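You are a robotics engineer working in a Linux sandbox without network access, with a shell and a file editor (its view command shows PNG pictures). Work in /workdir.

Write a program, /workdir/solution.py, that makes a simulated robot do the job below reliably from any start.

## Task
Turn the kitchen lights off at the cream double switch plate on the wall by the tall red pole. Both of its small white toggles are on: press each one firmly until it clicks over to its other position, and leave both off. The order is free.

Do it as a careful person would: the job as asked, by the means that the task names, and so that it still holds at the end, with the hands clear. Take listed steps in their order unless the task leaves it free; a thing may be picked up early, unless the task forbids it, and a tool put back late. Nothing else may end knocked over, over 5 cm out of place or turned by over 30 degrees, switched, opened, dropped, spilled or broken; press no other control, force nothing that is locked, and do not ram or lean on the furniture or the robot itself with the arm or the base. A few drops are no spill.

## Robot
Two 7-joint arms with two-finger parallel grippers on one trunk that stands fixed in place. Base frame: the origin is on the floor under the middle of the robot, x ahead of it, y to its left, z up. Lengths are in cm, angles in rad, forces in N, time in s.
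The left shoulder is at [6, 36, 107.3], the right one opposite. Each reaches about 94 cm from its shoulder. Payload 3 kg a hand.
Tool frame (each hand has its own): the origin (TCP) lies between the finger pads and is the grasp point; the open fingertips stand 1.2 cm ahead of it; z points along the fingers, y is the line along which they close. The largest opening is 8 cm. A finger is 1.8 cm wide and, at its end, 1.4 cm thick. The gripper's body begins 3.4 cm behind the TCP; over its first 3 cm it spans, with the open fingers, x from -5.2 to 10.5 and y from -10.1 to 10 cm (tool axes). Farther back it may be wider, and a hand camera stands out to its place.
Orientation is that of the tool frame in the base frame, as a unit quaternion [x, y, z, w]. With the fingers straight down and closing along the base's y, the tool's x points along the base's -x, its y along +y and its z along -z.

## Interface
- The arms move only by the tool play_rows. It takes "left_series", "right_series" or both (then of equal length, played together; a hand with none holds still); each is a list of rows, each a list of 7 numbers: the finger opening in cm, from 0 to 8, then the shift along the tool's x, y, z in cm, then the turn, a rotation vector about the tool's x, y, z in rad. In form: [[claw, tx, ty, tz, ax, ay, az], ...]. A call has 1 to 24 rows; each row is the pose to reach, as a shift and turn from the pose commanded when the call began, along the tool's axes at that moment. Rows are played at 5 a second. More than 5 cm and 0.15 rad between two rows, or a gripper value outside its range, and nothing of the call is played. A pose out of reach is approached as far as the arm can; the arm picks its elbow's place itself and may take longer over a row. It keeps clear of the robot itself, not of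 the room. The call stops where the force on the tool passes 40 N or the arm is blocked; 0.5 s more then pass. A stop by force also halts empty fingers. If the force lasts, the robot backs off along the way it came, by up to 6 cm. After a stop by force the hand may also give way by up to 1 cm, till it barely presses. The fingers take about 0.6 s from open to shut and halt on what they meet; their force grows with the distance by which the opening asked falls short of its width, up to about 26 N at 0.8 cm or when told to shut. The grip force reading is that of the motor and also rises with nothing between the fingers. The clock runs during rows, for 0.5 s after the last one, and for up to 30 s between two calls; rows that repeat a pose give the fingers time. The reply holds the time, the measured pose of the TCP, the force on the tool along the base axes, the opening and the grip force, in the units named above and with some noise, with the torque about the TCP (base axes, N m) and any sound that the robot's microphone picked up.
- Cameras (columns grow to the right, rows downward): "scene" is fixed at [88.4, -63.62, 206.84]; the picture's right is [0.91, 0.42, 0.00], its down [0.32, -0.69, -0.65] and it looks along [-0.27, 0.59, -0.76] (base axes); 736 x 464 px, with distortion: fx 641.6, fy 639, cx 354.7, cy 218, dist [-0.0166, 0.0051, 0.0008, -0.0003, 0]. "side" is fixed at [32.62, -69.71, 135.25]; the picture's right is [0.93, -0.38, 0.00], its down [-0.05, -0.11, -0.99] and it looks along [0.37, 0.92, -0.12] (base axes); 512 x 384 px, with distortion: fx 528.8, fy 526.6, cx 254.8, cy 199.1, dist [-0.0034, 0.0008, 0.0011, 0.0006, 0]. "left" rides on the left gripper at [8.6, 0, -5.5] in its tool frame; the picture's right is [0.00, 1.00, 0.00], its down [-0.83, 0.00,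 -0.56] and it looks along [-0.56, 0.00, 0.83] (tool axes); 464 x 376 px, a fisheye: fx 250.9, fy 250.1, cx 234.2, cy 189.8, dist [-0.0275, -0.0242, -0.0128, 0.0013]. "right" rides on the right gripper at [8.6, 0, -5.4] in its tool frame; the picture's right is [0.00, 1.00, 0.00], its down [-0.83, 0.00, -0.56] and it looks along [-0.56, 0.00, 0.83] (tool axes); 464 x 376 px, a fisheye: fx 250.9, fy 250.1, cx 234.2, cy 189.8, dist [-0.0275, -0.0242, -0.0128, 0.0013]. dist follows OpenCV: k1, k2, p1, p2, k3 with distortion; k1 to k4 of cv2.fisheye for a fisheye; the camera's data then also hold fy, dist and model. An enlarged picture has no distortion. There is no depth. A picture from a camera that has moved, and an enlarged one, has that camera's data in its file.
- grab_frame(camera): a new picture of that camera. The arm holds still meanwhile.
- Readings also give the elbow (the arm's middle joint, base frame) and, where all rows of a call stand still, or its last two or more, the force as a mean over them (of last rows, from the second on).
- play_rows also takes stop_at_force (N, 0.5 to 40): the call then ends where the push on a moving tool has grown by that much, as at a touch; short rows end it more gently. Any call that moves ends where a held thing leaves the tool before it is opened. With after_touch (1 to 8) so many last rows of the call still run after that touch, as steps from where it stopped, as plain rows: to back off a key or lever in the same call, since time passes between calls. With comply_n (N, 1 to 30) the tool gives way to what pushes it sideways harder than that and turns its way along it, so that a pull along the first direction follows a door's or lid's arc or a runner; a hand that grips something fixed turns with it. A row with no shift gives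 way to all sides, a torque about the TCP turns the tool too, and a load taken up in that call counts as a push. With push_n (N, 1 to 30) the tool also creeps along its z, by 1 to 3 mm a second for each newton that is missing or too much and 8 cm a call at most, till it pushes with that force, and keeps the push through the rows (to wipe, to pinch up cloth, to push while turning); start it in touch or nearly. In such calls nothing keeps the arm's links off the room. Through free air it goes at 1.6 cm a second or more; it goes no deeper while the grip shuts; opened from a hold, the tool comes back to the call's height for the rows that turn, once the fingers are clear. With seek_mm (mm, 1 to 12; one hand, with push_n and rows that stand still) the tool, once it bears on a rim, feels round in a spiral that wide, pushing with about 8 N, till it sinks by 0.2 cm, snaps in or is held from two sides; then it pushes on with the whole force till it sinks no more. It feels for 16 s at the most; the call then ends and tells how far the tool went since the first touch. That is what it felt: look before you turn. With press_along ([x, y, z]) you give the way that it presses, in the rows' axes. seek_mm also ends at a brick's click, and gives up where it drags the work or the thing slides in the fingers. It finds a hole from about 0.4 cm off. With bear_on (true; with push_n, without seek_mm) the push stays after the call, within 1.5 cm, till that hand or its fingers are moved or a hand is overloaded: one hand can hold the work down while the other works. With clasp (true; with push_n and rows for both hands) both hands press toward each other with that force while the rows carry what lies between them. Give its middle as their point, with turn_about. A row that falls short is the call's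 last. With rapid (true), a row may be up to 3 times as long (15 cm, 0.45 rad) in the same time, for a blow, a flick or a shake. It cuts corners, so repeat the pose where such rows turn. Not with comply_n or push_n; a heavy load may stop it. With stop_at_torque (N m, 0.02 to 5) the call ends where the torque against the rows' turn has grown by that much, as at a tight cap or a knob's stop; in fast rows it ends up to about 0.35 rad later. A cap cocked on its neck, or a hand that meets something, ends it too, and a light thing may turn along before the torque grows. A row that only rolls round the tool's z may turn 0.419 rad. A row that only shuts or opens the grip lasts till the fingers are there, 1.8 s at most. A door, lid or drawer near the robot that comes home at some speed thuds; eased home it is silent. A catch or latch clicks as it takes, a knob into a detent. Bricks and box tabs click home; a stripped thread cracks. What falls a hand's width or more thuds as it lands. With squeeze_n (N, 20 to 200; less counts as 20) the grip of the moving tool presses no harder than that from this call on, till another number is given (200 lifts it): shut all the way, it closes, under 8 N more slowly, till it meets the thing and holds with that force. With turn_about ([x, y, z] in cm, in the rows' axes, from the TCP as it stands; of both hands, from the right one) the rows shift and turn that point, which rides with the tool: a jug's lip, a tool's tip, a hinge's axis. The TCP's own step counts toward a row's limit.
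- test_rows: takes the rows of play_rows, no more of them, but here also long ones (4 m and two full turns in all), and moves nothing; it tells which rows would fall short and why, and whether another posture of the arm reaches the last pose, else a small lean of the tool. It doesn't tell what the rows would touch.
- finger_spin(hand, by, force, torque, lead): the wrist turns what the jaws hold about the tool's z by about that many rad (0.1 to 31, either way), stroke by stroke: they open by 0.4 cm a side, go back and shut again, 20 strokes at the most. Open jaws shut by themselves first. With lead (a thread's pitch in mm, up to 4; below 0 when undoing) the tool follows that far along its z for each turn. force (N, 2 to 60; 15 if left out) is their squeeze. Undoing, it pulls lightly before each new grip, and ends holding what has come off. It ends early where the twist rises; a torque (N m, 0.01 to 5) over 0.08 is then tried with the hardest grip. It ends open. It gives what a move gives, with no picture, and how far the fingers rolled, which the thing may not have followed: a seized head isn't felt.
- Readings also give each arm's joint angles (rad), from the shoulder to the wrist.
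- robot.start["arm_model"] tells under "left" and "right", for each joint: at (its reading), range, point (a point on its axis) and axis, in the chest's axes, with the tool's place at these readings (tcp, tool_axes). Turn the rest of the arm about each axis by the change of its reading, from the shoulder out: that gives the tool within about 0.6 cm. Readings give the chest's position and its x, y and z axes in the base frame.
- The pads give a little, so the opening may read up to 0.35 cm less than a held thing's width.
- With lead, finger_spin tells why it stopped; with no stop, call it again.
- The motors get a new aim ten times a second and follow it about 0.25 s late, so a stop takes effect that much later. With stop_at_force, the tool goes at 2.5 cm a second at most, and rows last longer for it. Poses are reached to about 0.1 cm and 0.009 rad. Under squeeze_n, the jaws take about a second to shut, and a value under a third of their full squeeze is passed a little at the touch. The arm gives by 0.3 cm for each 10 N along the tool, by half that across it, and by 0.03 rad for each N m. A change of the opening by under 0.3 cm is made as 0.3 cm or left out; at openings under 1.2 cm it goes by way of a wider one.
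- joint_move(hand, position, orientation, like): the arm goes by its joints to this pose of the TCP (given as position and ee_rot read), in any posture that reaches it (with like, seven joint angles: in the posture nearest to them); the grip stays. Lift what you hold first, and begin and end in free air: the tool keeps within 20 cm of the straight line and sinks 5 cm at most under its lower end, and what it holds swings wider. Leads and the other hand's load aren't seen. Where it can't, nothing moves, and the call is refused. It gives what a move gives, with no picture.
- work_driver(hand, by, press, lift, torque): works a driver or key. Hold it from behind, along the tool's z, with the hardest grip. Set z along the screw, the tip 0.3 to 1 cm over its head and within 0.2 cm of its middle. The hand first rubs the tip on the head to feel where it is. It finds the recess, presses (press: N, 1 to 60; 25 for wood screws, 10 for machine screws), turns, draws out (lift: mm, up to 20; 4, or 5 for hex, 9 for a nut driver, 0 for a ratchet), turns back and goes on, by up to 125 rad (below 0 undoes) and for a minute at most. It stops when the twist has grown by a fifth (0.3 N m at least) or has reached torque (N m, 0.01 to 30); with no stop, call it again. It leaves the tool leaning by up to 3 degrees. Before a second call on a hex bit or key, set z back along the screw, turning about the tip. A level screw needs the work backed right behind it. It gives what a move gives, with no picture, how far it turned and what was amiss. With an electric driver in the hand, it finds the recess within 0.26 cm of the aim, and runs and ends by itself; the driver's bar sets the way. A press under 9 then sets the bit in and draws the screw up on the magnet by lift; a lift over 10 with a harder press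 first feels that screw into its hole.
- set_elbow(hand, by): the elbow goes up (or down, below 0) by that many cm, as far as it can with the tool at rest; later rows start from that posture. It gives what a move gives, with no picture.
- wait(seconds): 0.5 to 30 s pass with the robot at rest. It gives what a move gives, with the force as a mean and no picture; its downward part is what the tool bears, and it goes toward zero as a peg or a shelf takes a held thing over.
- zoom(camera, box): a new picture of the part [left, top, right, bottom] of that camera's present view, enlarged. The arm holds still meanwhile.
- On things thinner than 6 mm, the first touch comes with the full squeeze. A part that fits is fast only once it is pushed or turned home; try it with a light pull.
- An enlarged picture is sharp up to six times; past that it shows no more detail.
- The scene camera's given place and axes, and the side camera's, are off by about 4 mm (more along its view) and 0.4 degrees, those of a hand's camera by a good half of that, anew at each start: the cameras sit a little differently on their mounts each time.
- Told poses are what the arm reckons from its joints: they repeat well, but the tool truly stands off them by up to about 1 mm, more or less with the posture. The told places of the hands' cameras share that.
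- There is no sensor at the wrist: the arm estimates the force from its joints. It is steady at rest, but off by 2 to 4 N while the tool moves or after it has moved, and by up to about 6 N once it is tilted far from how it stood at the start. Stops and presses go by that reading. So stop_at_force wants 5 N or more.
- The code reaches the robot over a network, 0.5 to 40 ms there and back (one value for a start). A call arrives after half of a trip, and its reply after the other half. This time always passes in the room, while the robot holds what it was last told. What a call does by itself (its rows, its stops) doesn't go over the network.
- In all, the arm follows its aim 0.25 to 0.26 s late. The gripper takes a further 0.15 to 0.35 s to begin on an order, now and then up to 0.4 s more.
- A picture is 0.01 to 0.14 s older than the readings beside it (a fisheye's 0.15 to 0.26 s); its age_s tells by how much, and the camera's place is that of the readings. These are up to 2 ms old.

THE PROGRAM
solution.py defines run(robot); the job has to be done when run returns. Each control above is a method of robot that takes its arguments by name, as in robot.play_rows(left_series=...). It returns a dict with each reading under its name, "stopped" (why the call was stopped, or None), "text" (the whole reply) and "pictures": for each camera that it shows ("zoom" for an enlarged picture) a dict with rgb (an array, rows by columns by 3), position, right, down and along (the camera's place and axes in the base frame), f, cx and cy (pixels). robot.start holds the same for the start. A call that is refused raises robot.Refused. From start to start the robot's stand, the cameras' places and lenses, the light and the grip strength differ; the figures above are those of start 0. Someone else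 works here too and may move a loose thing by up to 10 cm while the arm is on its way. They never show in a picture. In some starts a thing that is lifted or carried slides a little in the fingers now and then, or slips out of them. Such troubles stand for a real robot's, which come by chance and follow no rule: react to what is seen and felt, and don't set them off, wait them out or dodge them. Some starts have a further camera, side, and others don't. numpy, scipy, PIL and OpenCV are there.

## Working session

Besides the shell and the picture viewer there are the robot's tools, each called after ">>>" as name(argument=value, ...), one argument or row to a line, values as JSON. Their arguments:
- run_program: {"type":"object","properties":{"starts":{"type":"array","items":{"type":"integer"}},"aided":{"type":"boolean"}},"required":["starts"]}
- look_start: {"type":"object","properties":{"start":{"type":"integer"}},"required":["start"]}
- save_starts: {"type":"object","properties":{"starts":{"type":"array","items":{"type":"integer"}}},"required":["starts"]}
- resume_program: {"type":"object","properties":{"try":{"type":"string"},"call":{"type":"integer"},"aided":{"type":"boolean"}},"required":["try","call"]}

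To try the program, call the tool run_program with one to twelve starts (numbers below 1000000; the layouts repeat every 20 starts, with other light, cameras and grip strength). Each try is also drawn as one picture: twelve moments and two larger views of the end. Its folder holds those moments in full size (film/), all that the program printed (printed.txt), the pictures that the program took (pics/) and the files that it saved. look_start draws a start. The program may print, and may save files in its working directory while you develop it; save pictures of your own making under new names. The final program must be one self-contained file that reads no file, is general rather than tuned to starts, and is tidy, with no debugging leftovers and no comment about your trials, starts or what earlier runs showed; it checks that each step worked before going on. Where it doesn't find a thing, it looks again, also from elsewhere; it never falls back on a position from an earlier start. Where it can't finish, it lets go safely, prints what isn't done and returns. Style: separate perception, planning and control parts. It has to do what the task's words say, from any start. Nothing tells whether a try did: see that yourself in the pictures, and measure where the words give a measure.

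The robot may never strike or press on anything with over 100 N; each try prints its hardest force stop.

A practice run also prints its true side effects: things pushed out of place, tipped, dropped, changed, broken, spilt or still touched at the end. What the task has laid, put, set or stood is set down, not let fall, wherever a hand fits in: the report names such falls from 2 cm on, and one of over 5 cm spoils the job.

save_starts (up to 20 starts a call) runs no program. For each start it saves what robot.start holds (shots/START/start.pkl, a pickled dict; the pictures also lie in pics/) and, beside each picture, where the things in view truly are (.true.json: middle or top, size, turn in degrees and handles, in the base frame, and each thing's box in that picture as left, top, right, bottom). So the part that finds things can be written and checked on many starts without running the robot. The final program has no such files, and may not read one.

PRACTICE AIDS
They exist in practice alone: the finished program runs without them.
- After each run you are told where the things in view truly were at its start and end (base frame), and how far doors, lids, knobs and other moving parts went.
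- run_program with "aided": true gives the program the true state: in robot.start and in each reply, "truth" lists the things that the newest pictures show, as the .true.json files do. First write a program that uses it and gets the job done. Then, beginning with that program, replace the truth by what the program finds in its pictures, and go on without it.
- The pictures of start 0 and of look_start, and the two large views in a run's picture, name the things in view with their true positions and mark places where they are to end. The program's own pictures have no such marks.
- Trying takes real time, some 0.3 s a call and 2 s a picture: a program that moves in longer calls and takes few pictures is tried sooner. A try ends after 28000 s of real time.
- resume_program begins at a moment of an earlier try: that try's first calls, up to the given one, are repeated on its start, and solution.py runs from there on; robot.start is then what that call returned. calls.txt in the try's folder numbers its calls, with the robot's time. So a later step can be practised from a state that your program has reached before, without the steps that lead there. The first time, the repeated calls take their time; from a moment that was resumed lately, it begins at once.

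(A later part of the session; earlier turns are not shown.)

>>> run_program(
  starts=[7,22,36,30,37,241],
)

```text
start 7: the program ran to its end; ended at 60 s after 49 calls; force stops 0; side effects: none; picture: runs/006_start7/film.png
truly, at the start (base frame, cm): front kitchen light switch middle [80.8, 6.3, 109.4], turned to 25.0 degrees (shut -25.0, open 25.0); back kitchen light switch middle [84.1, 3.0, 109.4], turned to 25.0 degrees (shut -25.0, open 25.0)
truly, at the end (base frame, cm): front kitchen light switch middle [80.8, 6.3, 108.6], turned to -25.0 degrees (shut -25.0, open 25.0); back kitchen light switch middle [84.1, 3.0, 108.6], turned to -25.0 degrees (shut -25.0, open 25.0); laser switch middle [79.0, -22.2, 97.2], turned to -25.0 degrees (shut -25.0, open 25.0); line laser middle [78.6, -22.7, 91.8], turned to 0.0 degrees (shut -80.0, open 60.0); laser bracket middle [87.6, -13.7, 90.1], slid to -0.0 (shut -20.0, open 79.0); bracket clamp knob middle [90.8, -17.3, 90.5], turned to -0.0 degrees (shut 0.0, open 120.0)
truly, parts that move: front kitchen light switch turns from -25 (shut) to 25 (open) degrees: 25 at the start, -25 to 25 on the way, -25 at the end; back kitchen light switch turns from -25 (shut) to 25 (open) degrees: 25 at the start, -25 to 25 on the way, -25 at the end; laser switch turns from -25 (shut) to 25 (open) degrees: -25 at the start, -25 to -25 on the way, -25 at the end; line laser turns from -80 (shut) to 60 (open) degrees: 0 at the start, 0 to 0 on the way, 0 at the end; laser bracket slides from -200 (shut) to 790 (open) mm: -0 at the start, -0 to -0 on the way, -0 at the end; bracket clamp knob turns from 0 (shut) to 120 (open) degrees: -0 at the start, -0 to -0 on the way, -0 at the end
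survey Plate(centre=array([ 82.10110815,   4.4829031 , 109.74608295]), yaw=np.float64(0.7953941634492517)) [(np.float32(0.19913338), np.float64(0.5761468311475113), np.float32(5.1024446)), (np.float32(0.13495131), np.float64(0.277311775676953), np.float32(8.692898)), (np.float32(6.3262806), np.float64(0.019407868823064334), np.float32(13.403754))]
seen Plate(centre=array([ 82.658983  ,   5.10728377, 108.84385781]), yaw=np.float64(0.7894393411161817)) {'left': 1, 'right': 1} (np.float32(3.446551), np.float64(0.0006348626602914464), np.float32(17.219145)) [[np.float32(17.219145), np.float32(2.7169647)], [np.float32(18.341837), np.float32(3.1048553)]]
seen Plate(centre=array([ 82.82324239,   5.24115422, 108.71605508]), yaw=np.float64(0.7832606387293146)) {'left': 1, 'right': 1} (np.float32(4.5464387), np.float64(0.00015235533064217321), np.float32(16.65597)) [[np.float32(16.65597), np.float32(6.1086826)], [np.float32(18.867926), np.float32(4.287338)]]
face -0.053778253747717386 clicked True [-2.37341348  1.50394492  1.84666395] [-5.6 -6.3  2.3]
seen Plate(centre=array([ 82.84284527,   5.24773056, 108.72815909]), yaw=np.float64(0.7830387801082654)) {'left': -1, 'right': 1} (np.float32(2.8579187), np.float64(1.0789358164231544e-05), np.float32(13.120333)) [[np.float32(1.7479539), np.float32(13.120333)], [np.float32(15.311034), np.float32(4.2088885)]]
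left toggle: click, seen off
face -0.06342134964258106 clicked True [2.36428182 1.48394492 1.8789635 ] [-5.7 -5.1  5.7]
seen Plate(centre=array([ 83.01269127,   5.13220034, 108.71560711]), yaw=np.float64(0.8120043545146096)) {'left': -1, 'right': -1} (np.float32(4.1168733), np.float64(0.027153899671326087), np.float32(16.9525)) [[np.float32(1.2308234), np.float32(16.9525)], [np.float32(1.1219347), np.float32(18.166985)]]
right toggle: click, seen off
Done: both toggles are off.

start 22: the program ran to its end; ended at 72 s after 63 calls; force stops 0; side effects: none; picture: runs/006_start22/film.png
truly, at the start (base frame, cm): front kitchen light switch middle [84.3, 2.7, 109.4], turned to 25.0 degrees (shut -25.0, open 25.0); back kitchen light switch middle [87.6, -0.5, 109.4], turned to 25.0 degrees (shut -25.0, open 25.0)
truly, at the end (base frame, cm): front kitchen light switch middle [84.3, 2.7, 108.6], turned to -25.0 degrees (shut -25.0, open 25.0); back kitchen light switch middle [87.6, -0.5, 108.6], turned to -25.0 degrees (shut -25.0, open 25.0); laser switch middle [82.6, -25.8, 97.2], turned to -25.0 degrees (shut -25.0, open 25.0); line laser middle [82.1, -26.2, 91.8], turned to 0.0 degrees (shut -80.0, open 60.0); laser bracket middle [91.1, -17.2, 90.1], slid to -0.0 (shut -20.0, open 79.0); bracket clamp knob middle [94.3, -20.8, 90.5], turned to -0.0 degrees (shut 0.0, open 120.0)
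truly, parts that move: front kitchen light switch turns from -25 (shut) to 25 (open) degrees: 25 at the start, -25 to 25 on the way, -25 at the end; back kitchen light switch turns from -25 (shut) to 25 (open) degrees: 25 at the start, -25 to 25 on the way, -25 at the end; laser switch turns from -25 (shut) to 25 (open) degrees: -25 at the start, -25 to -25 on the way, -25 at the end; line laser turns from -80 (shut) to 60 (open) degrees: 0 at the start, 0 to 0 on the way, 0 at the end; laser bracket slides from -200 (shut) to 790 (open) mm: -0 at the start, -0 to -0 on the way, -0 at the end; bracket clamp knob turns from 0 (shut) to 120 (open) degrees: -0 at the start, -0 to -0 on the way, -0 at the end
survey Plate(centre=array([ 85.83551559,   1.23459457, 109.36162341]), yaw=np.float64(0.7748200770196548)) [(np.float32(0.20062731), np.float64(0.2844468875412236), np.float32(0.83018935)), (np.float32(0.18791099), np.float64(0.4704882300970912), np.float32(0.73835546)), (np.float32(0.69339687), np.float64(0.40669549206932665), np.float32(6.478857)), (np.float32(0.104856096), np.float64(0.5026899974867094), np.float32(10.194952)), (np.float32(0.14728081), np.float64(0.24160841380191656), np.float32(0.726494)), (np.float32(0.1428641), np.float64(0.4493600275549223), np.float32(0.73480695)), (np.float32(4.0205255), np.float64(0.002333636583434995), np.float32(14.834336))]
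seen Plate(centre=array([ 86.30422339,   1.89239752, 109.32052766]), yaw=np.float64(0.7789604065039394)) {'left': 1, 'right': 1} (np.float32(5.620069), np.float64(0.0351665263451153), np.float32(15.835043)) [[np.float32(15.835043), np.float32(2.4426262)], [np.float32(17.059069), np.float32(3.2604716)]]
seen Plate(centre=array([ 86.42496824,   1.94881465, 109.20863872]), yaw=np.float64(0.7749108692436605)) {'left': 1, 'right': 1} (np.float32(2.7180192), np.float64(0.04360862062666104), np.float32(14.826999)) [[np.float32(14.826999), np.float32(5.481799)], [np.float32(16.289959), np.float32(4.188383)]]
face 0.14159628742862274 clicked True [-2.26716639  1.16136128  2.02767461] [-1.7 -4.8 -0.4]
seen Plate(centre=array([ 86.44346073,   1.92817664, 109.22244998]), yaw=np.float64(0.7830720680349588)) {'left': -1, 'right': 1} (np.float32(2.8904765), np.float64(0.052283720326516736), np.float32(12.265798)) [[np.float32(1.487565), np.float32(12.265798)], [np.float32(14.769658), np.float32(3.8916895)]]
left toggle: click, seen off
face 0.10113360575060848 clicked True [2.35095099 1.12136128 2.07117022] [-2.5 -5.9  0.4]
seen Plate(centre=array([ 86.66949012,   1.83251928, 109.20938888]), yaw=np.float64(0.8047170788101917)) {'left': -1, 'right': -1} (np.float32(2.6512709), np.float64(0.03728730856784512), np.float32(16.430504)) [[np.float32(1.1667453), np.float32(16.430504)], [np.float32(1.0315621), np.float32(20.349257)]]
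right toggle: click, seen off
Done: both toggles are off.

start 36: the program ran to its end; ended at 70 s after 53 calls; force stops 0; side effects: none; picture: runs/006_start36/film.png
truly, at the start (base frame, cm): front kitchen light switch middle [80.8, 6.3, 109.4], turned to 25.0 degrees (shut -25.0, open 25.0); back kitchen light switch middle [84.1, 3.0, 109.4], turned to 25.0 degrees (shut -25.0, open 25.0)
truly, at the end (base frame, cm): front kitchen light switch middle [80.8, 6.3, 108.6], turned to -25.0 degrees (shut -25.0, open 25.0); back kitchen light switch middle [84.1, 3.0, 108.6], turned to -25.0 degrees (shut -25.0, open 25.0); laser switch middle [79.0, -22.2, 97.2], turned to -25.0 degrees (shut -25.0, open 25.0); line laser middle [78.6, -22.7, 91.8], turned to 0.0 degrees (shut -80.0, open 60.0); laser bracket middle [87.6, -13.7, 90.1], slid to -0.0 (shut -20.0, open 79.0); bracket clamp knob middle [90.8, -17.3, 90.5], turned to -0.0 degrees (shut 0.0, open 120.0)
truly, parts that move: front kitchen light switch turns from -25 (shut) to 25 (open) degrees: 25 at the start, -25 to 25 on the way, -25 at the end; back kitchen light switch turns from -25 (shut) to 25 (open) degrees: 25 at the start, -25 to 25 on the way, -25 at the end; laser switch turns from -25 (shut) to 25 (open) degrees: -25 at the start, -25 to -25 on the way, -25 at the end; line laser turns from -80 (shut) to 60 (open) degrees: 0 at the start, 0 to 0 on the way, 0 at the end; laser bracket slides from -200 (shut) to 790 (open) mm: -0 at the start, -0 to -0 on the way, -0 at the end; bracket clamp knob turns from 0 (shut) to 120 (open) degrees: -0 at the start, -0 to -0 on the way, -0 at the end
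survey Plate(centre=array([ 82.38757682,   4.83349994, 109.78011007]), yaw=np.float64(0.7796615673083761)) [(np.float32(5.6880264), np.float64(0.047598803385402455), np.float32(16.509975))]
seen Plate(centre=array([ 82.50304387,   5.0967864 , 109.22816192]), yaw=np.float64(0.7850379769969135)) {'left': 1, 'right': 1} (np.float32(6.8022795), np.float64(0.027946236631700927), np.float32(17.075447)) [[np.float32(17.075447), np.float32(2.8063676)], [np.float32(18.322437), np.float32(3.342301)]]
seen Plate(centre=array([ 82.62337396,   5.16853279, 109.12676568]), yaw=np.float64(0.7789544619843529)) {'left': 1, 'right': 1} (np.float32(3.0943863), np.float64(0.00012329509067932065), np.float32(13.301413)) [[np.float32(13.301413), np.float32(5.4070663)], [np.float32(15.795393), np.float32(3.8442895)]]
face -0.26464737358269896 clicked True [-2.24121435  1.16323432  1.68459687] [-2.1 -5.1  3.9]
seen Plate(centre=array([ 82.62748017,   5.19962509, 109.11423693]), yaw=np.float64(0.7816663158107324)) {'left': -1, 'right': 1} (np.float32(5.874963), np.float64(2.280619573724607e-05), np.float32(12.910899)) [[np.float32(1.6955454), np.float32(12.910899)], [np.float32(15.564377), np.float32(4.481005)]]
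left toggle: click, seen off
face -0.28705605928851785 clicked True [2.34092472 1.15323432 1.68335539] [-2.6 -3.2  4.6]
seen Plate(centre=array([ 82.85591665,   5.11203658, 109.10209786]), yaw=np.float64(0.8049585980742324)) {'left': -1, 'right': -1} (np.float32(4.2246795), np.float64(0.011431220596120006), np.float32(15.01292)) [[np.float32(1.1413234), np.float32(15.01292)], [np.float32(1.1718723), np.float32(18.925835)]]
right toggle: click, seen off
Done: both toggles are off.

start 30: the program ran to its end; ended at 60 s after 48 calls; force stops 0; side effects: none; picture: runs/006_start30/film.png
truly, at the start (base frame, cm): front kitchen light switch middle [84.3, 2.7, 109.4], turned to 25.0 degrees (shut -25.0, open 25.0); back kitchen light switch middle [87.6, -0.5, 109.4], turned to 25.0 degrees (shut -25.0, open 25.0); laser switch middle [82.6, -25.8, 97.2], turned to -25.0 degrees (shut -25.0, open 25.0); line laser middle [82.1, -26.3, 91.8], turned to 0.0 degrees (shut -80.0, open 60.0)
truly, at the end (base frame, cm): front kitchen light switch middle [84.3, 2.7, 108.6], turned to -24.9 degrees (shut -25.0, open 25.0); back kitchen light switch middle [87.6, -0.5, 108.6], turned to -25.0 degrees (shut -25.0, open 25.0); line laser middle [82.1, -26.3, 91.8], turned to 0.0 degrees (shut -80.0, open 60.0); laser bracket middle [91.1, -17.2, 90.1], slid to -0.0 (shut -20.0, open 79.0); bracket clamp knob middle [94.3, -20.8, 90.5], turned to -0.0 degrees (shut 0.0, open 120.0)
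truly, parts that move: front kitchen light switch turns from -25 (shut) to 25 (open) degrees: 25 at the start, -24.9 to 25 on the way, -24.9 at the end; back kitchen light switch turns from -25 (shut) to 25 (open) degrees: 25 at the start, -25 to 25 on the way, -25 at the end; laser switch turns from -25 (shut) to 25 (open) degrees: -25 at the start, -25 to -25 on the way, -25 at the end; line laser turns from -80 (shut) to 60 (open) degrees: 0 at the start, 0 to 0 on the way, 0 at the end; laser bracket slides from -200 (shut) to 790 (open) mm: -0 at the start, -0 to -0 on the way, -0 at the end; bracket clamp knob turns from 0 (shut) to 120 (open) degrees: -0 at the start, -0 to -0 on the way, -0 at the end
survey Plate(centre=array([ 86.36255051,   1.16421077, 109.31505722]), yaw=np.float64(0.7849961903795984)) [(np.float32(4.469042), np.float64(0.031048689047115552), np.float32(11.208072))]
seen Plate(centre=array([ 86.23745063,   1.78694132, 109.13143523]), yaw=np.float64(0.7834205069161553)) {'left': 1, 'right': 1} (np.float32(5.105291), np.float64(0.00019609282706944953), np.float32(11.931107)) [[np.float32(11.931107), np.float32(2.0047758)], [np.float32(12.294405), np.float32(2.461181)]]
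seen Plate(centre=array([ 86.4000275 ,   1.89692333, 109.04126753]), yaw=np.float64(0.7772558739095291)) {'left': 1, 'right': 1} (np.float32(3.541264), np.float64(0.00014453579949424977), np.float32(10.7611475)) [[np.float32(10.7611475), np.float32(4.561431)], [np.float32(12.253961), np.float32(3.4158063)]]
face 0.1458325286261255 clicked True [-2.2769266   1.52873247  2.01049087] [-0.5 -0.7  3.2]
seen Plate(centre=array([ 86.41995356,   1.90367218, 109.02901121]), yaw=np.float64(0.776974425089366)) {'left': -1, 'right': 1} (np.float32(2.3781931), np.float64(1.1608119207195955e-05), np.float32(9.271806)) [[np.float32(1.373494), np.float32(9.271806)], [np.float32(10.584696), np.float32(3.1747048)]]
left toggle: click, seen off
face 0.09449802875521729 clicked True [2.39051434 1.34873247 2.057342  ] [-2.5 -2.7  7.4]
seen Plate(centre=array([ 86.60836701,   1.78102657, 109.02872754]), yaw=np.float64(0.8000481826847775)) {'left': -1, 'right': -1} (np.float32(4.1515102), np.float64(0.0001810840237386202), np.float32(11.080166)) [[np.float32(1.2794203), np.float32(11.080166)], [np.float32(1.0238595), np.float32(13.118347)]]
right toggle: click, seen off
Done: both toggles are off.

start 37: the program ran to its end; ended at 60 s after 47 calls; force stops 0; side effects: none; picture: runs/006_start37/film.png
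truly, at the start (base frame, cm): front kitchen light switch middle [80.8, 6.3, 109.4], turned to 25.0 degrees (shut -25.0, open 25.0); back kitchen light switch middle [84.1, 3.0, 109.4], turned to 25.0 degrees (shut -25.0, open 25.0); line laser middle [78.6, -22.7, 91.8], turned to 0.0 degrees (shut -80.0, open 60.0)
truly, at the end (base frame, cm): front kitchen light switch middle [80.8, 6.3, 108.6], turned to -24.9 degrees (shut -25.0, open 25.0); back kitchen light switch middle [84.1, 3.0, 108.6], turned to -25.0 degrees (shut -25.0, open 25.0); line laser middle [78.6, -22.7, 91.8], turned to 0.0 degrees (shut -80.0, open 60.0); laser bracket middle [87.6, -13.7, 90.1], slid to -0.0 (shut -20.0, open 79.0); bracket clamp knob middle [90.8, -17.3, 90.5], turned to -0.0 degrees (shut 0.0, open 120.0)
truly, parts that move: front kitchen light switch turns from -25 (shut) to 25 (open) degrees: 25 at the start, -24.9 to 25 on the way, -24.9 at the end; back kitchen light switch turns from -25 (shut) to 25 (open) degrees: 25 at the start, -25 to 25 on the way, -25 at the end; line laser turns from -80 (shut) to 60 (open) degrees: 0 at the start, 0 to 0 on the way, 0 at the end; laser bracket slides from -200 (shut) to 790 (open) mm: -0 at the start, -0 to -0 on the way, -0 at the end; bracket clamp knob turns from 0 (shut) to 120 (open) degrees: -0 at the start, -0 to -0 on the way, -0 at the end
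survey Plate(centre=array([ 82.85914955,   4.96205666, 109.34840537]), yaw=np.float64(0.786548805012186)) [(np.float32(5.4945345), np.float64(0.016640812936392635), np.float32(12.352026))]
seen Plate(centre=array([ 82.89359203,   5.13007165, 109.18300537]), yaw=np.float64(0.7926081976548798)) {'left': 1, 'right': 1} (np.float32(6.7777653), np.float64(5.885366840097106e-05), np.float32(13.56171)) [[np.float32(13.56171), np.float32(2.5560958)], [np.float32(14.126781), np.float32(2.7373846)]]
seen Plate(centre=array([ 83.0792774 ,   5.30028454, 109.09302196]), yaw=np.float64(0.7773224149052677)) {'left': 1, 'right': 1} (np.float32(3.9658115), np.float64(0.0002627509487789226), np.float32(12.114599)) [[np.float32(12.114599), np.float32(5.315042)], [np.float32(13.929316), np.float32(3.535304)]]
face 0.14014709360306776 clicked True [-2.3172487   1.54697804  1.92765472] [-0.7 -1.  -2. ]
seen Plate(centre=array([ 83.09938255,   5.30668078, 109.08068735]), yaw=np.float64(0.7771957120808834)) {'left': -1, 'right': 1} (np.float32(3.224365), np.float64(9.987496430774456e-06), np.float32(11.782504)) [[np.float32(1.4694736), np.float32(11.782504)], [np.float32(11.974604), np.float32(3.49878)]]
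left toggle: click, seen off
face 0.11671463577542074 clicked True [2.26556748 1.26697804 2.00378502] [-2.9 -2.9  1.2]
seen Plate(centre=array([ 83.13399577,   5.31625498, 109.06799203]), yaw=np.float64(0.7652375946106506)) {'left': -1, 'right': -1} (np.float32(3.3596601), np.float64(0.0001544950517837762), np.float32(12.695817)) [[np.float32(1.4005344), np.float32(12.695817)], [np.float32(1.0723224), np.float32(14.6614895)]]
right toggle: click, seen off
Done: both toggles are off.

start 241: the program ran to its end; ended at 64 s after 52 calls; force stops 0; side effects: none; picture: runs/006_start241/film.png
truly, at the start (base frame, cm): front kitchen light switch middle [77.3, 9.8, 109.4], turned to 25.0 degrees (shut -25.0, open 25.0); back kitchen light switch middle [80.5, 6.6, 109.4], turned to 25.0 degrees (shut -25.0, open 25.0); laser switch middle [75.5, -18.7, 97.2], turned to -25.0 degrees (shut -25.0, open 25.0)
truly, at the end (base frame, cm): front kitchen light switch middle [77.3, 9.8, 108.6], turned to -25.0 degrees (shut -25.0, open 25.0); back kitchen light switch middle [80.5, 6.6, 108.6], turned to -24.9 degrees (shut -25.0, open 25.0); laser switch middle [75.5, -18.7, 97.2], turned to -25.0 degrees (shut -25.0, open 25.0); line laser middle [75.0, -19.2, 91.8], turned to 0.0 degrees (shut -80.0, open 60.0); laser bracket middle [84.1, -10.1, 90.1], slid to -0.0 (shut -20.0, open 79.0); bracket clamp knob middle [87.3, -13.7, 90.5], turned to -0.0 degrees (shut 0.0, open 120.0)
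truly, parts that move: front kitchen light switch turns from -25 (shut) to 25 (open) degrees: 25 at the start, -25 to 25 on the way, -25 at the end; back kitchen light switch turns from -25 (shut) to 25 (open) degrees: 25 at the start, -24.9 to 25 on the way, -24.9 at the end; laser switch turns from -25 (shut) to 25 (open) degrees: -25 at the start, -25 to -25 on the way, -25 at the end; line laser turns from -80 (shut) to 60 (open) degrees: 0 at the start, 0 to 0 on the way, 0 at the end; laser bracket slides from -200 (shut) to 790 (open) mm: -0 at the start, -0 to -0 on the way, -0 at the end; bracket clamp knob turns from 0 (shut) to 120 (open) degrees: -0 at the start, -0 to -0 on the way, -0 at the end
survey Plate(centre=array([ 78.87733674,   8.80016862, 109.42586097]), yaw=np.float64(0.7864353117561865)) [(np.float32(2.7568192), np.float64(0.0003051333269805667), np.float32(13.730457))]
seen Plate(centre=array([ 79.29977238,   8.78407743, 109.43413456]), yaw=np.float64(0.785576582892369)) {'left': 1, 'right': 1} (np.float32(4.030217), np.float64(0.00020871342935180337), np.float32(13.933)) [[np.float32(13.933), np.float32(2.1428144)], [np.float32(15.473241), np.float32(2.7379873)]]
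seen Plate(centre=array([ 79.40502972,   8.89200646, 109.32097873]), yaw=np.float64(0.7761863619542029)) {'left': 1, 'right': 1} (np.float32(2.7830477), np.float64(0.028868606186210677), np.float32(12.548517)) [[np.float32(12.548517), np.float32(4.9945893)], [np.float32(14.294424), np.float32(3.738319)]]
face 0.07120548886689004 clicked True [-2.24675991  1.00902127  1.97737036] [ 0.  -5.4 -0.8]
seen Plate(centre=array([ 79.44433385,   8.88740965, 109.30851767]), yaw=np.float64(0.7788726647602537)) {'left': -1, 'right': 1} (np.float32(4.254265), np.float64(2.06572199825672e-05), np.float32(12.216054)) [[np.float32(1.735457), np.float32(12.216054)], [np.float32(13.26777), np.float32(4.0429)]]
left toggle: click, seen off
face 0.020949320057463083 clicked True [2.24207033 1.15902127 1.81580572] [ 2.4 -2.9 -6.2]
seen Plate(centre=array([ 79.4221258 ,   8.89959038, 109.31105643]), yaw=np.float64(0.7750974564112258)) {'left': -1, 'right': -1} (np.float32(2.3412204), np.float64(0.06613607523584264), np.float32(13.502802)) [[np.float32(1.5022058), np.float32(13.502802)], [np.float32(1.10467), np.float32(16.062641)]]
right toggle: click, seen off
Done: both toggles are off.
```

```bash
cd /workdir && cat -n solution.py
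```

```text
     1	"""Turn the lights off at the double switch plate beside the red pole.
     2	
     3	The pole and the plate are found in the pictures, and the plate is measured by its
     4	outline in the hand's camera. For each toggle the shut fingers feel for the plate's
     5	face, stand off it a little and press the toggle over; a picture then confirms it.
     6	Lengths are in cm, angles in rad, forces in N.
     7	"""
     8	import itertools
     9	from dataclasses import dataclass
    10	
    11	import cv2
    12	import numpy as np
    13	from scipy import ndimage
    14	from scipy.optimize import least_squares
    15	from scipy.spatial.transform import Rotation
    16	
    17	UP = np.array([0.0, 0.0, 1.0])
    18	
    19	# A two-gang toggle plate.
    20	PLATE_HALF = np.array([5.68, 5.58])     # half width, half height
    21	TOGGLE_PITCH = 4.6
    22	TOGGLES = {"left": -TOGGLE_PITCH / 2, "right": TOGGLE_PITCH / 2}
    23	TIP_RISE, TIP_OUT = 0.75, 1.6           # a toggle's tip, from its pivot in the plate's face
    24	
    25	# The gripper, from its TCP.
    26	FINGERTIP = 1.2                         # ahead
    27	FINGER = 1.4                            # across, with the jaws shut
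    28	BODY_SIDE = 5.2                         # on the side without the camera
    29	
    30	TOUCH_FORCE = 7.0
    31	PRESS_FORCE = 32.0
    32	
    33	
    34	class Failure(Exception):
    35	    """A step did not work, and the job can't go on."""
    36	
    37	
    38	def unit(vectors):
    39	    return vectors / np.linalg.norm(vectors, axis=-1, keepdims=True)
    40	
    41	
    42	# ---------------------------------------------------------------- perception
    43	
    44	class View:
    45	    """A picture together with the camera that took it."""
    46	
    47	    def __init__(self, picture):
    48	        self.rgb = np.asarray(picture["rgb"])
    49	        self.shade = np.log(self.rgb.mean(axis=2, dtype=np.float32) + 8)
    50	        self.origin = np.asarray(picture["position"], float)
    51	        self.axes = np.array([picture[k] for k in ("right", "down", "along")], float)
    52	        self.matrix = np.array([[picture["f"], 0, picture["cx"]],
    53	                                [0, picture.get("fy", picture["f"]), picture["cy"]],
    54	                                [0, 0, 1]], float)
    55	        self.dist = np.asarray(picture.get("dist", np.zeros(5)), float)
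    56	        self.lens = cv2.fisheye if picture.get("model") == "fisheye" else cv2
    57	
    58	    def rays(self, pixels):
    59	        """Unit directions, in the base frame, through these pixels."""
    60	        pixels = np.array(pixels, float).reshape(-1, 1, 2)
    61	        flat = self.lens.undistortPoints(pixels, self.matrix, self.dist).reshape(-1, 2)
    62	        return unit(np.c_[flat, np.ones(len(flat))] @ self.axes)
    63	
    64	    def pixels(self, points):
    65	        """Where these points of the base frame lie in the picture."""
    66	        local = (np.reshape(points, (-1, 1, 3)) - self.origin) @ self.axes.T
    67	        zero = np.zeros(3)
    68	        found = self.lens.projectPoints(local, zero, zero, self.matrix, self.dist)[0]
    69	        return found.reshape(*np.shape(points)[:-1], 2)
    70	
    71	    def sample(self, image, points):
    72	        """Values, at these points, of an image as large as the picture."""
    73	        u, v = np.moveaxis(self.pixels(points), -1, 0)
    74	        return ndimage.map_coordinates(image, (v, u), order=1, mode="nearest")
    75	
    76	    def box_round(self, points):
    77	        """The part of the picture that holds these points; None if that is next to nothing."""
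    78	        pixels, size = self.pixels(points), self.rgb.shape[1::-1]
    79	        low, high = np.clip([pixels.min(axis=0), pixels.max(axis=0)], 0, size).astype(int)
    80	        if np.min((points - self.origin) @ self.axes[2]) <= 0 or np.min(high - low) < 20:
    81	            return None
    82	        return [*low.tolist(), *high.tolist()]
    83	
    84	
    85	@dataclass
    86	class Plate:
    87	    """An upright plate: the middle of its face, and the heading that looks straight at it."""
    88	    centre: np.ndarray
    89	    yaw: float
    90	
    91	    @property
    92	    def axes(self):
    93	        """Rows: to the right along the wall, up, and out of the wall."""
    94	        c, s = np.cos(self.yaw), np.sin(self.yaw)
    95	        return np.array([[s, -c, 0], UP, [-c, -s, 0]])
    96	
    97	    def at(self, right, up, out):
    98	        return self.centre + np.stack(np.broadcast_arrays(right, up, out), axis=-1) @ self.axes
    99	
   100	    def local(self, points):
   101	        return (points - self.centre) @ self.axes.T
   102	
   103	    def hit(self, origin, rays):
   104	        """Where rays meet the plane of the face, as (right, up)."""
   105	        origin, rays = self.local(origin), rays @ self.axes.T
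   106	        return origin[:2] - rays[:, :2] * origin[2] / rays[:, 2:]
   107	
   108	
   109	def meet(origins, rays):
   110	    """The point nearest to some lines."""
   111	    across = [np.eye(len(ray)) - np.outer(ray, ray) for ray in rays]
   112	    pulls = sum(a @ origin for a, origin in zip(across, origins))
   113	    return np.linalg.lstsq(sum(across), pulls, rcond=None)[0]
   114	
   115	
   116	def pole_bearing(view):
   117	    """The level direction to the tallest red, slim, upright thing in view, or None."""
   118	    red, green, blue = view.rgb.astype(float).transpose(2, 0, 1)
   119	    labels = ndimage.label((red > 2.3 * np.maximum(green, blue)) & (red > 45))[0]
   120	    tallest, bearing = 0.15, None
   121	    for label in np.nonzero(np.bincount(labels.ravel())[1:] > 60)[0] + 1:
   122	        rays = view.rays(np.argwhere(labels == label)[:, ::-1])
   123	        level = unit(np.median(unit(rays[:, :2]), axis=0))
   124	        height = np.ptp(np.arcsin(rays[:, 2]))
   125	        width = 3.5 * np.std(rays[:, :2] @ [-level[1], level[0]])
   126	        if height > max(tallest, 3 * width):
   127	            tallest, bearing = height, level
   128	    return bearing
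   129	
   130	
   131	def find_pole(views):
   132	    """The pole's (x, y), where the bearings of most cameras cross, or None."""
   133	    sights = [(view.origin[:2], pole_bearing(view)) for view in views]
   134	    sights = [sight for sight in sights if sight[1] is not None]
   135	    best = []
   136	    for pair in itertools.combinations(sights, 2):
   137	        if abs(pair[0][1] @ pair[1][1]) < np.cos(0.25):
   138	            point = meet(*zip(*pair))
   139	            agreeing = [(o, b) for o, b in sights if np.linalg.norm(unit(point - o) - b) < 0.04]
   140	            best = max(best, agreeing, key=len)
   141	    return meet(*zip(*best)) if len(best) >= 2 else None
   142	
   143	
   144	def lone_spots(view, most=30):
   145	    """Rays to small marks that stand alone on an even, pale ground, and their strengths."""
   146	    gx, gy = (ndimage.gaussian_filter(view.shade, 1.0, order=o) for o in ((0, 1), (1, 0)))
   147	    xx, xy, yy = (ndimage.gaussian_filter(p, 3.0) for p in (gx * gx, gx * gy, gy * gy))
   148	    corner = np.sqrt(np.maximum((xx + yy) / 2 - np.hypot((xx - yy) / 2, xy), 0))
   149	    v, u = np.nonzero((corner == ndimage.maximum_filter(corner, 9)) & (corner > 0.01))
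   150	    colour = np.log(cv2.GaussianBlur(view.rgb.astype(np.float32), (0, 0), 1.0) + 8)
   151	    turn = np.linspace(0, 2 * np.pi, 24, endpoint=False)
   152	    strength = np.zeros(len(u))
   153	    for radius in (7, 10, 15):
   154	        du, dv = np.round([radius * np.cos(turn), radius * np.sin(turn)]).astype(int)
   155	        ring = colour[np.clip(v[:, None] + dv, 0, colour.shape[0] - 1),
   156	                      np.clip(u[:, None] + du, 0, colour.shape[1] - 1)]
   157	        ground = np.median(ring, axis=1)
   158	        uneven = np.percentile(np.abs(ring - ground[:, None]).max(axis=2), 75, axis=1)
   159	        plain = (uneven < 0.16) & (np.ptp(ground, axis=1) < 0.8) & (ground.max(axis=1) > np.log(50))
   160	        strength = np.maximum(strength, plain * np.minimum(corner[v, u], 0.06) / (uneven + 0.03))
   161	    best = [i for i in np.argsort(-strength)[:most] if strength[i] > 0]
   162	    rays = view.rays(np.c_[u[best], v[best]]) if best else np.zeros((0, 3))
   163	    return rays, strength[best]
   164	
   165	
   166	def crossings(origin_a, rays_a, origin_b, rays_b):
   167	    """Points ahead of two cameras where a ray of the one all but meets a ray of the other."""
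   168	    for a, b in itertools.product(rays_a, rays_b):
   169	        normal = np.cross(a, b)
   170	        sine = np.linalg.norm(normal)
   171	        if sine > 0.2 and abs(normal @ (origin_b - origin_a)) < 2.0 * sine:
   172	            point = meet((origin_a, origin_b), (a, b))
   173	            if min((point - origin_a) @ a, (point - origin_b) @ b) > 15:
   174	                yield point
   175	
   176	
   177	def guess_plates(views, pole):
   178	    """Plates that pairs of spots near the pole suggest, the best supported first."""
   179	    spots = [(view.origin, *lone_spots(view)) for view in views]
   180	    spots = [spot for spot in spots if len(spot[1])]
   181	    guesses = []
   182	    for a, b in itertools.combinations(spots, 2):
   183	        points = [p for p in crossings(*a[:2], *b[:2])
   184	                  if np.linalg.norm(p[:2] - pole) < 45 and 60 < p[2] < 170]
   185	        for p, q in itertools.combinations(points, 2):
   186	            if abs(np.linalg.norm(p - q) - TOGGLE_PITCH) > 1.0 or abs(p[2] - q[2]) > 1.0:
   187	                continue
   188	            support, sights = 0.0, []
   189	            for origin, rays, strength in spots:
   190	                miss = np.linalg.norm(np.cross(rays, np.array([[p], [q]]) - origin), axis=2)
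   191	                i, j = miss.argmin(axis=1)
   192	                worst = max(miss[0, i], miss[1, j])
   193	                if i != j and worst < 1.8:
   194	                    support += min(strength[i], strength[j], 0.5) * np.exp(-(worst / 1.5) ** 2)
   195	                    sights.append((origin, rays[i], rays[j]))
   196	            if len(sights) >= 2:
   197	                origins, to_p, to_q = zip(*sights)
   198	                guesses.append((support, plate_behind(meet(origins, to_p), meet(origins, to_q))))
   199	    plates = []
   200	    for _, plate in sorted(guesses, key=lambda guess: -guess[0]):
   201	        if all(np.linalg.norm(plate.centre - other.centre) > 1.5 for other in plates):
   202	            plates.append(plate)
   203	    return plates
   204	
   205	
   206	def plate_behind(p, q):
   207	    """The plate, facing the robot, that has its toggles at these two points."""
   208	    middle, inward = (p + q) / 2, unit(np.cross(UP, q - p))
   209	    inward *= np.sign(inward @ middle)
   210	    return Plate(middle + TIP_OUT / 2 * inward, np.arctan2(inward[1], inward[0]))
   211	
   212	
   213	def trace_side(view, plate, outward, reach):
   214	    """Rays to two points of the sharpest straight edge near a side, and how clear it is."""
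   215	    run = np.linspace(0, 1, 41)
   216	    offsets = np.arange(-reach - 1, reach + 1, 0.05)
   217	    strip = ((PLATE_HALF @ np.abs(outward) + offsets)[:, None, None] * outward
   218	             + 1.4 * (run[:, None] - 0.5) * PLATE_HALF * outward[::-1])
   219	    points = plate.at(strip[..., 0], strip[..., 1], 0)
   220	    shade = view.sample(ndimage.gaussian_filter(view.shade, 1.0), points)
   221	    drop = -ndimage.gaussian_filter1d(shade, 1.0, axis=0, order=1)
   222	    drop -= ndimage.gaussian_filter1d(drop, 5.0, axis=0)
   223	    near = np.nonzero(np.abs(offsets) <= reach)[0]
   224	    first, last = (grid.ravel() for grid in np.meshgrid(near, near))
   225	    rows = np.round(first[:, None] + (last - first)[:, None] * run).astype(int)
   226	    lines = drop[rows, np.arange(len(run))]
   227	    best = np.abs(lines.mean(axis=1)).argmax()
   228	    clearness = abs(lines[best].mean()) / (lines[best].std() + 0.002)
   229	    return unit(points[[first[best], last[best]], [0, -1]] - view.origin), clearness
   230	
   231	
   232	def fit_plate(views, guess):
   233	    """The plate whose outline the views show near the guess, or None if they show none."""
   234	    sides = np.array([[1, 0], [0, 1], [-1, 0], [0, -1]])
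   235	    plate = guess
   236	    for reach in (1.8, 1.0, 0.4):
   237	        edges = [(view.origin, side, *trace_side(view, plate, side, reach))
   238	                 for view in views for side in sides]
   239	
   240	        def misfit(x):
   241	            trial = Plate(x[:3], x[3])
   242	            return np.concatenate([trial.hit(origin, rays) @ side - PLATE_HALF @ np.abs(side)
   243	                                   for origin, side, rays, _ in edges])
   244	
   245	        def cost(x):
   246	            return np.r_[misfit(x), 0.02 * (x[:3] - guess.centre), 0.3 * (x[3] - guess.yaw)]
   247	
   248	        fit = least_squares(cost, np.r_[plate.centre, plate.yaw], loss="soft_l1", f_scale=0.1)
   249	        plate = Plate(fit.x[:3], fit.x[3])
   250	    clear = min(edge[3] for edge in edges)
   251	    worst = np.abs(misfit(fit.x)).max()
   252	    standout = min(max(tip_standout(view, plate, across)) for view in views for across in TOGGLES.values())
   253	    STATS.append((clear, worst, standout))
   254	    return plate if clear > 0.8 and worst < 0.4 and standout > 2.0 else None
   255	
   256	STATS = []
   257	
   258	def tip_standout(view, plate, across):
   259	    """How much sharper than the bare face it is where a toggle's tip would be: (up, down)."""
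   260	    edges = ndimage.gaussian_gradient_magnitude(view.shade, 1.2)
   261	    right, up = np.meshgrid(np.linspace(-0.5, 0.5, 11), np.linspace(-0.3, 0.3, 7))
   262	    bare = np.median([view.sample(edges, plate.at(6 * right, 2 * up + z, 0)) for z in (-3.8, 3.8)])
   263	    return [view.sample(edges, plate.at(across + right, up + z, TIP_OUT)).mean() / (bare + 0.001)
   264	            for z in (TIP_RISE, -TIP_RISE)]
   265	
   266	
   267	def toggle_lean(view, plate, across):
   268	    """1 for a toggle that points up, -1 for one that points down, 0 if that isn't clear."""
   269	    up, down = tip_standout(view, plate, across)
   270	    return int(up > 1.5 * down) - int(down > 1.5 * up)
   271	
   272	
   273	# ------------------------------------------------------------------ planning
   274	
   275	def choose_hand(pole):
   276	    return "right" if pole[1] < 0 else "left"
   277	
   278	
   279	def survey_poses(hand, position, axes, camera, pole):
   280	    """Poses near the present one, or drawn back from it, whose camera faces the pole."""
   281	    outward = -1 if hand == "right" else 1
   282	    for back, aside, rise, turn in ((3, 0, 0, 0.3), (8, 12, -4, 0.3), (12, 4, 6, 0.6), (12, 4, -8, -0.3)):
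   283	        place = position + [-back, outward * aside, rise]
   284	        heading = np.arctan2(*(pole - place[:2])[::-1]) - outward * turn
   285	        look = camera.axes[2]
   286	        pitch = Rotation.from_rotvec((-0.5 - np.arcsin(look[2])) * unit(np.cross(look, UP)))
   287	        yaw = Rotation.from_rotvec((heading - np.arctan2(look[1], look[0])) * UP)
   288	        yield place, (yaw * pitch).as_matrix() @ axes
   289	
   290	
   291	def working_axes(plate, pole):
   292	    """Fingers square to the wall, one over the other, and the camera away from the pole."""
   293	    beside = plate.local(np.r_[pole, plate.centre[2]])[0]
   294	    if abs(beside) < TOGGLE_PITCH / 2 + BODY_SIDE + 3:
   295	        raise Failure("the pole leaves the hand no room at the plate")
   296	    x, z = -np.sign(beside) * plate.axes[0], -plate.axes[2]
   297	    return np.c_[x, np.cross(z, x), z]
   298	
   299	
   300	def far_place(plate):
   301	    """A place well clear of the wall that has the plate in view."""
   302	    return plate.at(0, 7, 20)
   303	
   304	
   305	def near_place(plate):
   306	    """A place level with the toggles, from where their lean is plain to see."""
   307	    return plate.at(0, 0, 11)
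   308	
   309	
   310	def ready_place(plate, across, lean, gap):
   311	    """Fingertips this far off the face, just beside a toggle on the side that it leans to."""
   312	    return plate.at(across, lean * (FINGER + TIP_RISE + 1.15), FINGERTIP + gap)
   313	
   314	
   315	# ------------------------------------------------------------------- control
   316	
   317	class Arm:
   318	    """One arm, with its fingers kept shut, and its camera."""
   319	
   320	    def __init__(self, robot, hand):
   321	        self.robot, self.hand, self.reply = robot, hand, robot.wait(seconds=0.5)
   322	
   323	    @property
   324	    def position(self):
   325	        return np.array(self.reply[self.hand + "_position"], float)
   326	
   327	    @property
   328	    def axes(self):
   329	        return Rotation.from_quat(self.reply[self.hand + "_ee_rot"]).as_matrix()
   330	
   331	    @property
   332	    def force(self):
   333	        return np.array(self.reply[self.hand + "_contact_force"], float)
   334	
   335	    def shift(self, way, step=2.0, turn=(0, 0, 0), **stops):
   336	        """Go straight from the commanded pose; gives the reason of a stop, or None."""
   337	        whole = np.r_[way @ self.axes, turn]
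   338	        count = int(np.clip(np.ceil(max(np.linalg.norm(way) / step, np.linalg.norm(turn) / 0.08)), 1, 24))
   339	        rows = [[0.0, *(whole * k / count).tolist()] for k in range(1, count + 1)]
   340	        self.reply = self.robot.play_rows(**{self.hand + "_series": rows}, **stops)
   341	        return self.reply["stopped"]
   342	
   343	    def move_to(self, position, axes, step=2.0):
   344	        """Go to a pose through free air, and check that the tool got there."""
   345	        for _ in range(3):
   346	            turn = Rotation.from_matrix(self.axes.T @ axes).as_rotvec()
   347	            stopped = self.shift(position - self.position, step, turn)
   348	            if stopped:
   349	                raise Failure(f"the {self.hand} arm was stopped on its way: {stopped}")
   350	            turned = Rotation.from_matrix(self.axes.T @ axes).magnitude()
   351	            if np.linalg.norm(position - self.position) < 0.3 and turned < 0.03:
   352	                return
   353	        raise Failure(f"the {self.hand} arm does not reach {np.round(position, 1)}")
   354	
   355	    def look(self):
   356	        """A picture from the hand's camera, once the arm has settled."""
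   357	        self.reply = self.robot.wait(seconds=0.5)
   358	        return grab(self.robot, self.hand)
   359	
   360	    def zoom(self, view, plate):
   361	        """An enlarged picture of the plate's part of the present view, or None."""
   362	        box = view.box_round(plate.at([-8.5, -8.5, 8.5, 8.5], [-8.5, 8.5, -8.5, 8.5], 0))
   363	        return box and View(self.robot.zoom(camera=self.hand, box=box)["pictures"]["zoom"])
   364	
   365	
   366	def grab(robot, camera):
   367	    return View(robot.grab_frame(camera=camera)["pictures"][camera])
   368	
   369	
   370	def feel_face(arm, plate):
   371	    """Creep to the plate till the fingertips touch; gives how far out its face truly lies."""
   372	    for _ in range(4):
   373	        stopped = arm.shift(-1.0 * plate.axes[2], step=0.05, stop_at_force=TOUCH_FORCE)
   374	        out = plate.local(arm.position)[2] - FINGERTIP
   375	        if stopped and out < 1.0:
   376	            return out
   377	        if out < -1.2:
   378	            break
   379	    raise Failure("the plate's face is not felt where it was seen")
   380	
   381	
   382	def press_over(arm, way):
   383	    """Press along a unit vector in small steps till it clicks; tells whether it did."""
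   384	    resting = arm.force
   385	    for length in [1.2] + [0.15] * 12:
   386	        stopped = arm.shift(length * way, step=0.1)
   387	        if "click" in str(self_heard(arm)):
   388	            return True
   389	        if stopped or (resting - arm.force) @ way > PRESS_FORCE:
   390	            break
   391	    return False
   392	
   393	def self_heard(arm):
   394	    return arm.reply.get("heard")
   395	
   396	
   397	# ------------------------------------------------------------------- the job
   398	
   399	def locate_pole(robot, views):
   400	    """The pole's (x, y); the hands draw back, and all cameras look anew, till it is seen."""
   401	    for _ in range(2):
   402	        pole = find_pole(views)
   403	        if pole is not None:
   404	            return pole
   405	        for hand in ("left", "right"):
   406	            arm = Arm(robot, hand)
   407	            arm.move_to(arm.position + [-6, 0, 0], arm.axes)
   408	        views += [grab(robot, camera) for camera in robot.start["pictures"]]
   409	    pole = find_pole(views)
   410	    if pole is None:
   411	        raise Failure("the red pole was not found")
   412	    return pole
   413	
   414	
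   415	def locate_plate(arm, views, pole):
   416	    """Look toward the pole from place after place till a guess shows a plate's outline."""
   417	    for pose in survey_poses(arm.hand, arm.position, arm.axes, arm.look(), pole):
   418	        arm.move_to(*pose)
   419	        views.append(arm.look())
   420	        for guess in guess_plates(views, pole)[:4]:
   421	            close = arm.zoom(views[-1], guess)
   422	            plate = close and fit_plate([close], guess)
   423	            DUMP.append(('survey', list(views), guess, close, plate))
   424	            if plate:
   425	                return plate
   426	    raise Failure("the switch plate was not found")
   427	
   428	DUMP = []
   429	
   430	def inspect(arm, plate, place, axes):
   431	    """The plate and its toggles' leans as seen from a place, or from beside that place."""
   432	    for aside, out in ((0, 0), (2, 2), (-1, 4)):
   433	        arm.move_to(place + aside * axes[:, 0] - out * axes[:, 2], axes)
   434	        close = arm.zoom(arm.look(), plate)
   435	        seen = close and fit_plate([close], plate)
   436	        DUMP.append(('inspect', None, plate, close, seen))
   437	        if seen:
   438	            leans = {name: toggle_lean(close, seen, across) for name, across in TOGGLES.items()}
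   439	            print('seen', seen, leans, STATS[-1], [tip_standout(close, seen, a) for a in TOGGLES.values()])
   440	            if all(leans.values()):
   441	                return seen, leans
   442	    raise Failure("the plate and its toggles can't be made out from near by")
   443	
   444	
   445	def flip(arm, plate, axes, across, lean, gap):
   446	    """Press one toggle over with the fingertips this far off the face; tells if it clicked."""
   447	    arm.move_to(ready_place(plate, across, lean, 3.0), axes)
   448	    arm.move_to(ready_place(plate, across, lean, 1.3), axes, step=0.5)
   449	    face = feel_face(arm, plate)
   450	    arm.move_to(ready_place(plate, across, lean, face + gap), axes, step=0.3)
   451	    clicked = press_over(arm, -lean * UP)
   452	    print('face', face, 'clicked', clicked, plate.local(arm.position), arm.force)
   453	    arm.shift(3 * plate.axes[2], step=1.0)
   454	    return clicked
   455	
   456	
   457	def turn_off(arm, plate, pole, still_on):
   458	    """Press each toggle to its other position; names leave still_on as that is seen done."""
   459	    axes = working_axes(plate, pole)
   460	    plate, _ = inspect(arm, plate, far_place(plate), axes)
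   461	    axes = working_axes(plate, pole)
   462	    plate, on = inspect(arm, plate, near_place(plate), axes)
   463	    leans = on
   464	    for name, across in TOGGLES.items():
   465	        for gap in (0.65, 0.45, 0.8):
   466	            if leans[name] == on[name]:
   467	                clicked = flip(arm, plate, axes, across, on[name], gap)
   468	                _, leans = inspect(arm, plate, near_place(plate), axes)
   469	                still_on[:] = [n for n in TOGGLES if leans[n] == on[n]]
   470	                print(f"{name} toggle: {'click' if clicked else 'no click'}, "
   471	                      f"seen {'on' if name in still_on else 'off'}")
   472	    arm.move_to(far_place(plate), axes)
   473	
   474	
   475	def run(robot):
   476	    still_on = list(TOGGLES)
   477	    arm = plate = None
   478	    try:
   479	        views = [View(picture) for picture in robot.start["pictures"].values()]
   480	        pole = locate_pole(robot, views)
   481	        arm = Arm(robot, choose_hand(pole))
   482	        plate = locate_plate(arm, views, pole)
   483	        print('survey', plate, STATS)
   484	        turn_off(arm, plate, pole, still_on)
   485	    except (Failure, robot.Refused) as reason:
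   486	        print(f"Stopped: {reason}")
   487	        if plate:
   488	            arm.shift(max(0, 15 - plate.local(arm.position)[2]) * plate.axes[2])
   489	    import pickle
   490	    pickle.dump([(k, v and [dict(x.__dict__, lens=None) for x in v], g.__dict__, c and dict(c.__dict__, lens=None), p and p.__dict__) for k, v, g, c, p in DUMP], open('dump.pkl', 'wb'))
   491	    if still_on:
   492	        print(f"Not done: not seen off: {' and '.join(still_on)} toggle.")
   493	    else:
   494	        print("Done: both toggles are off.")
```

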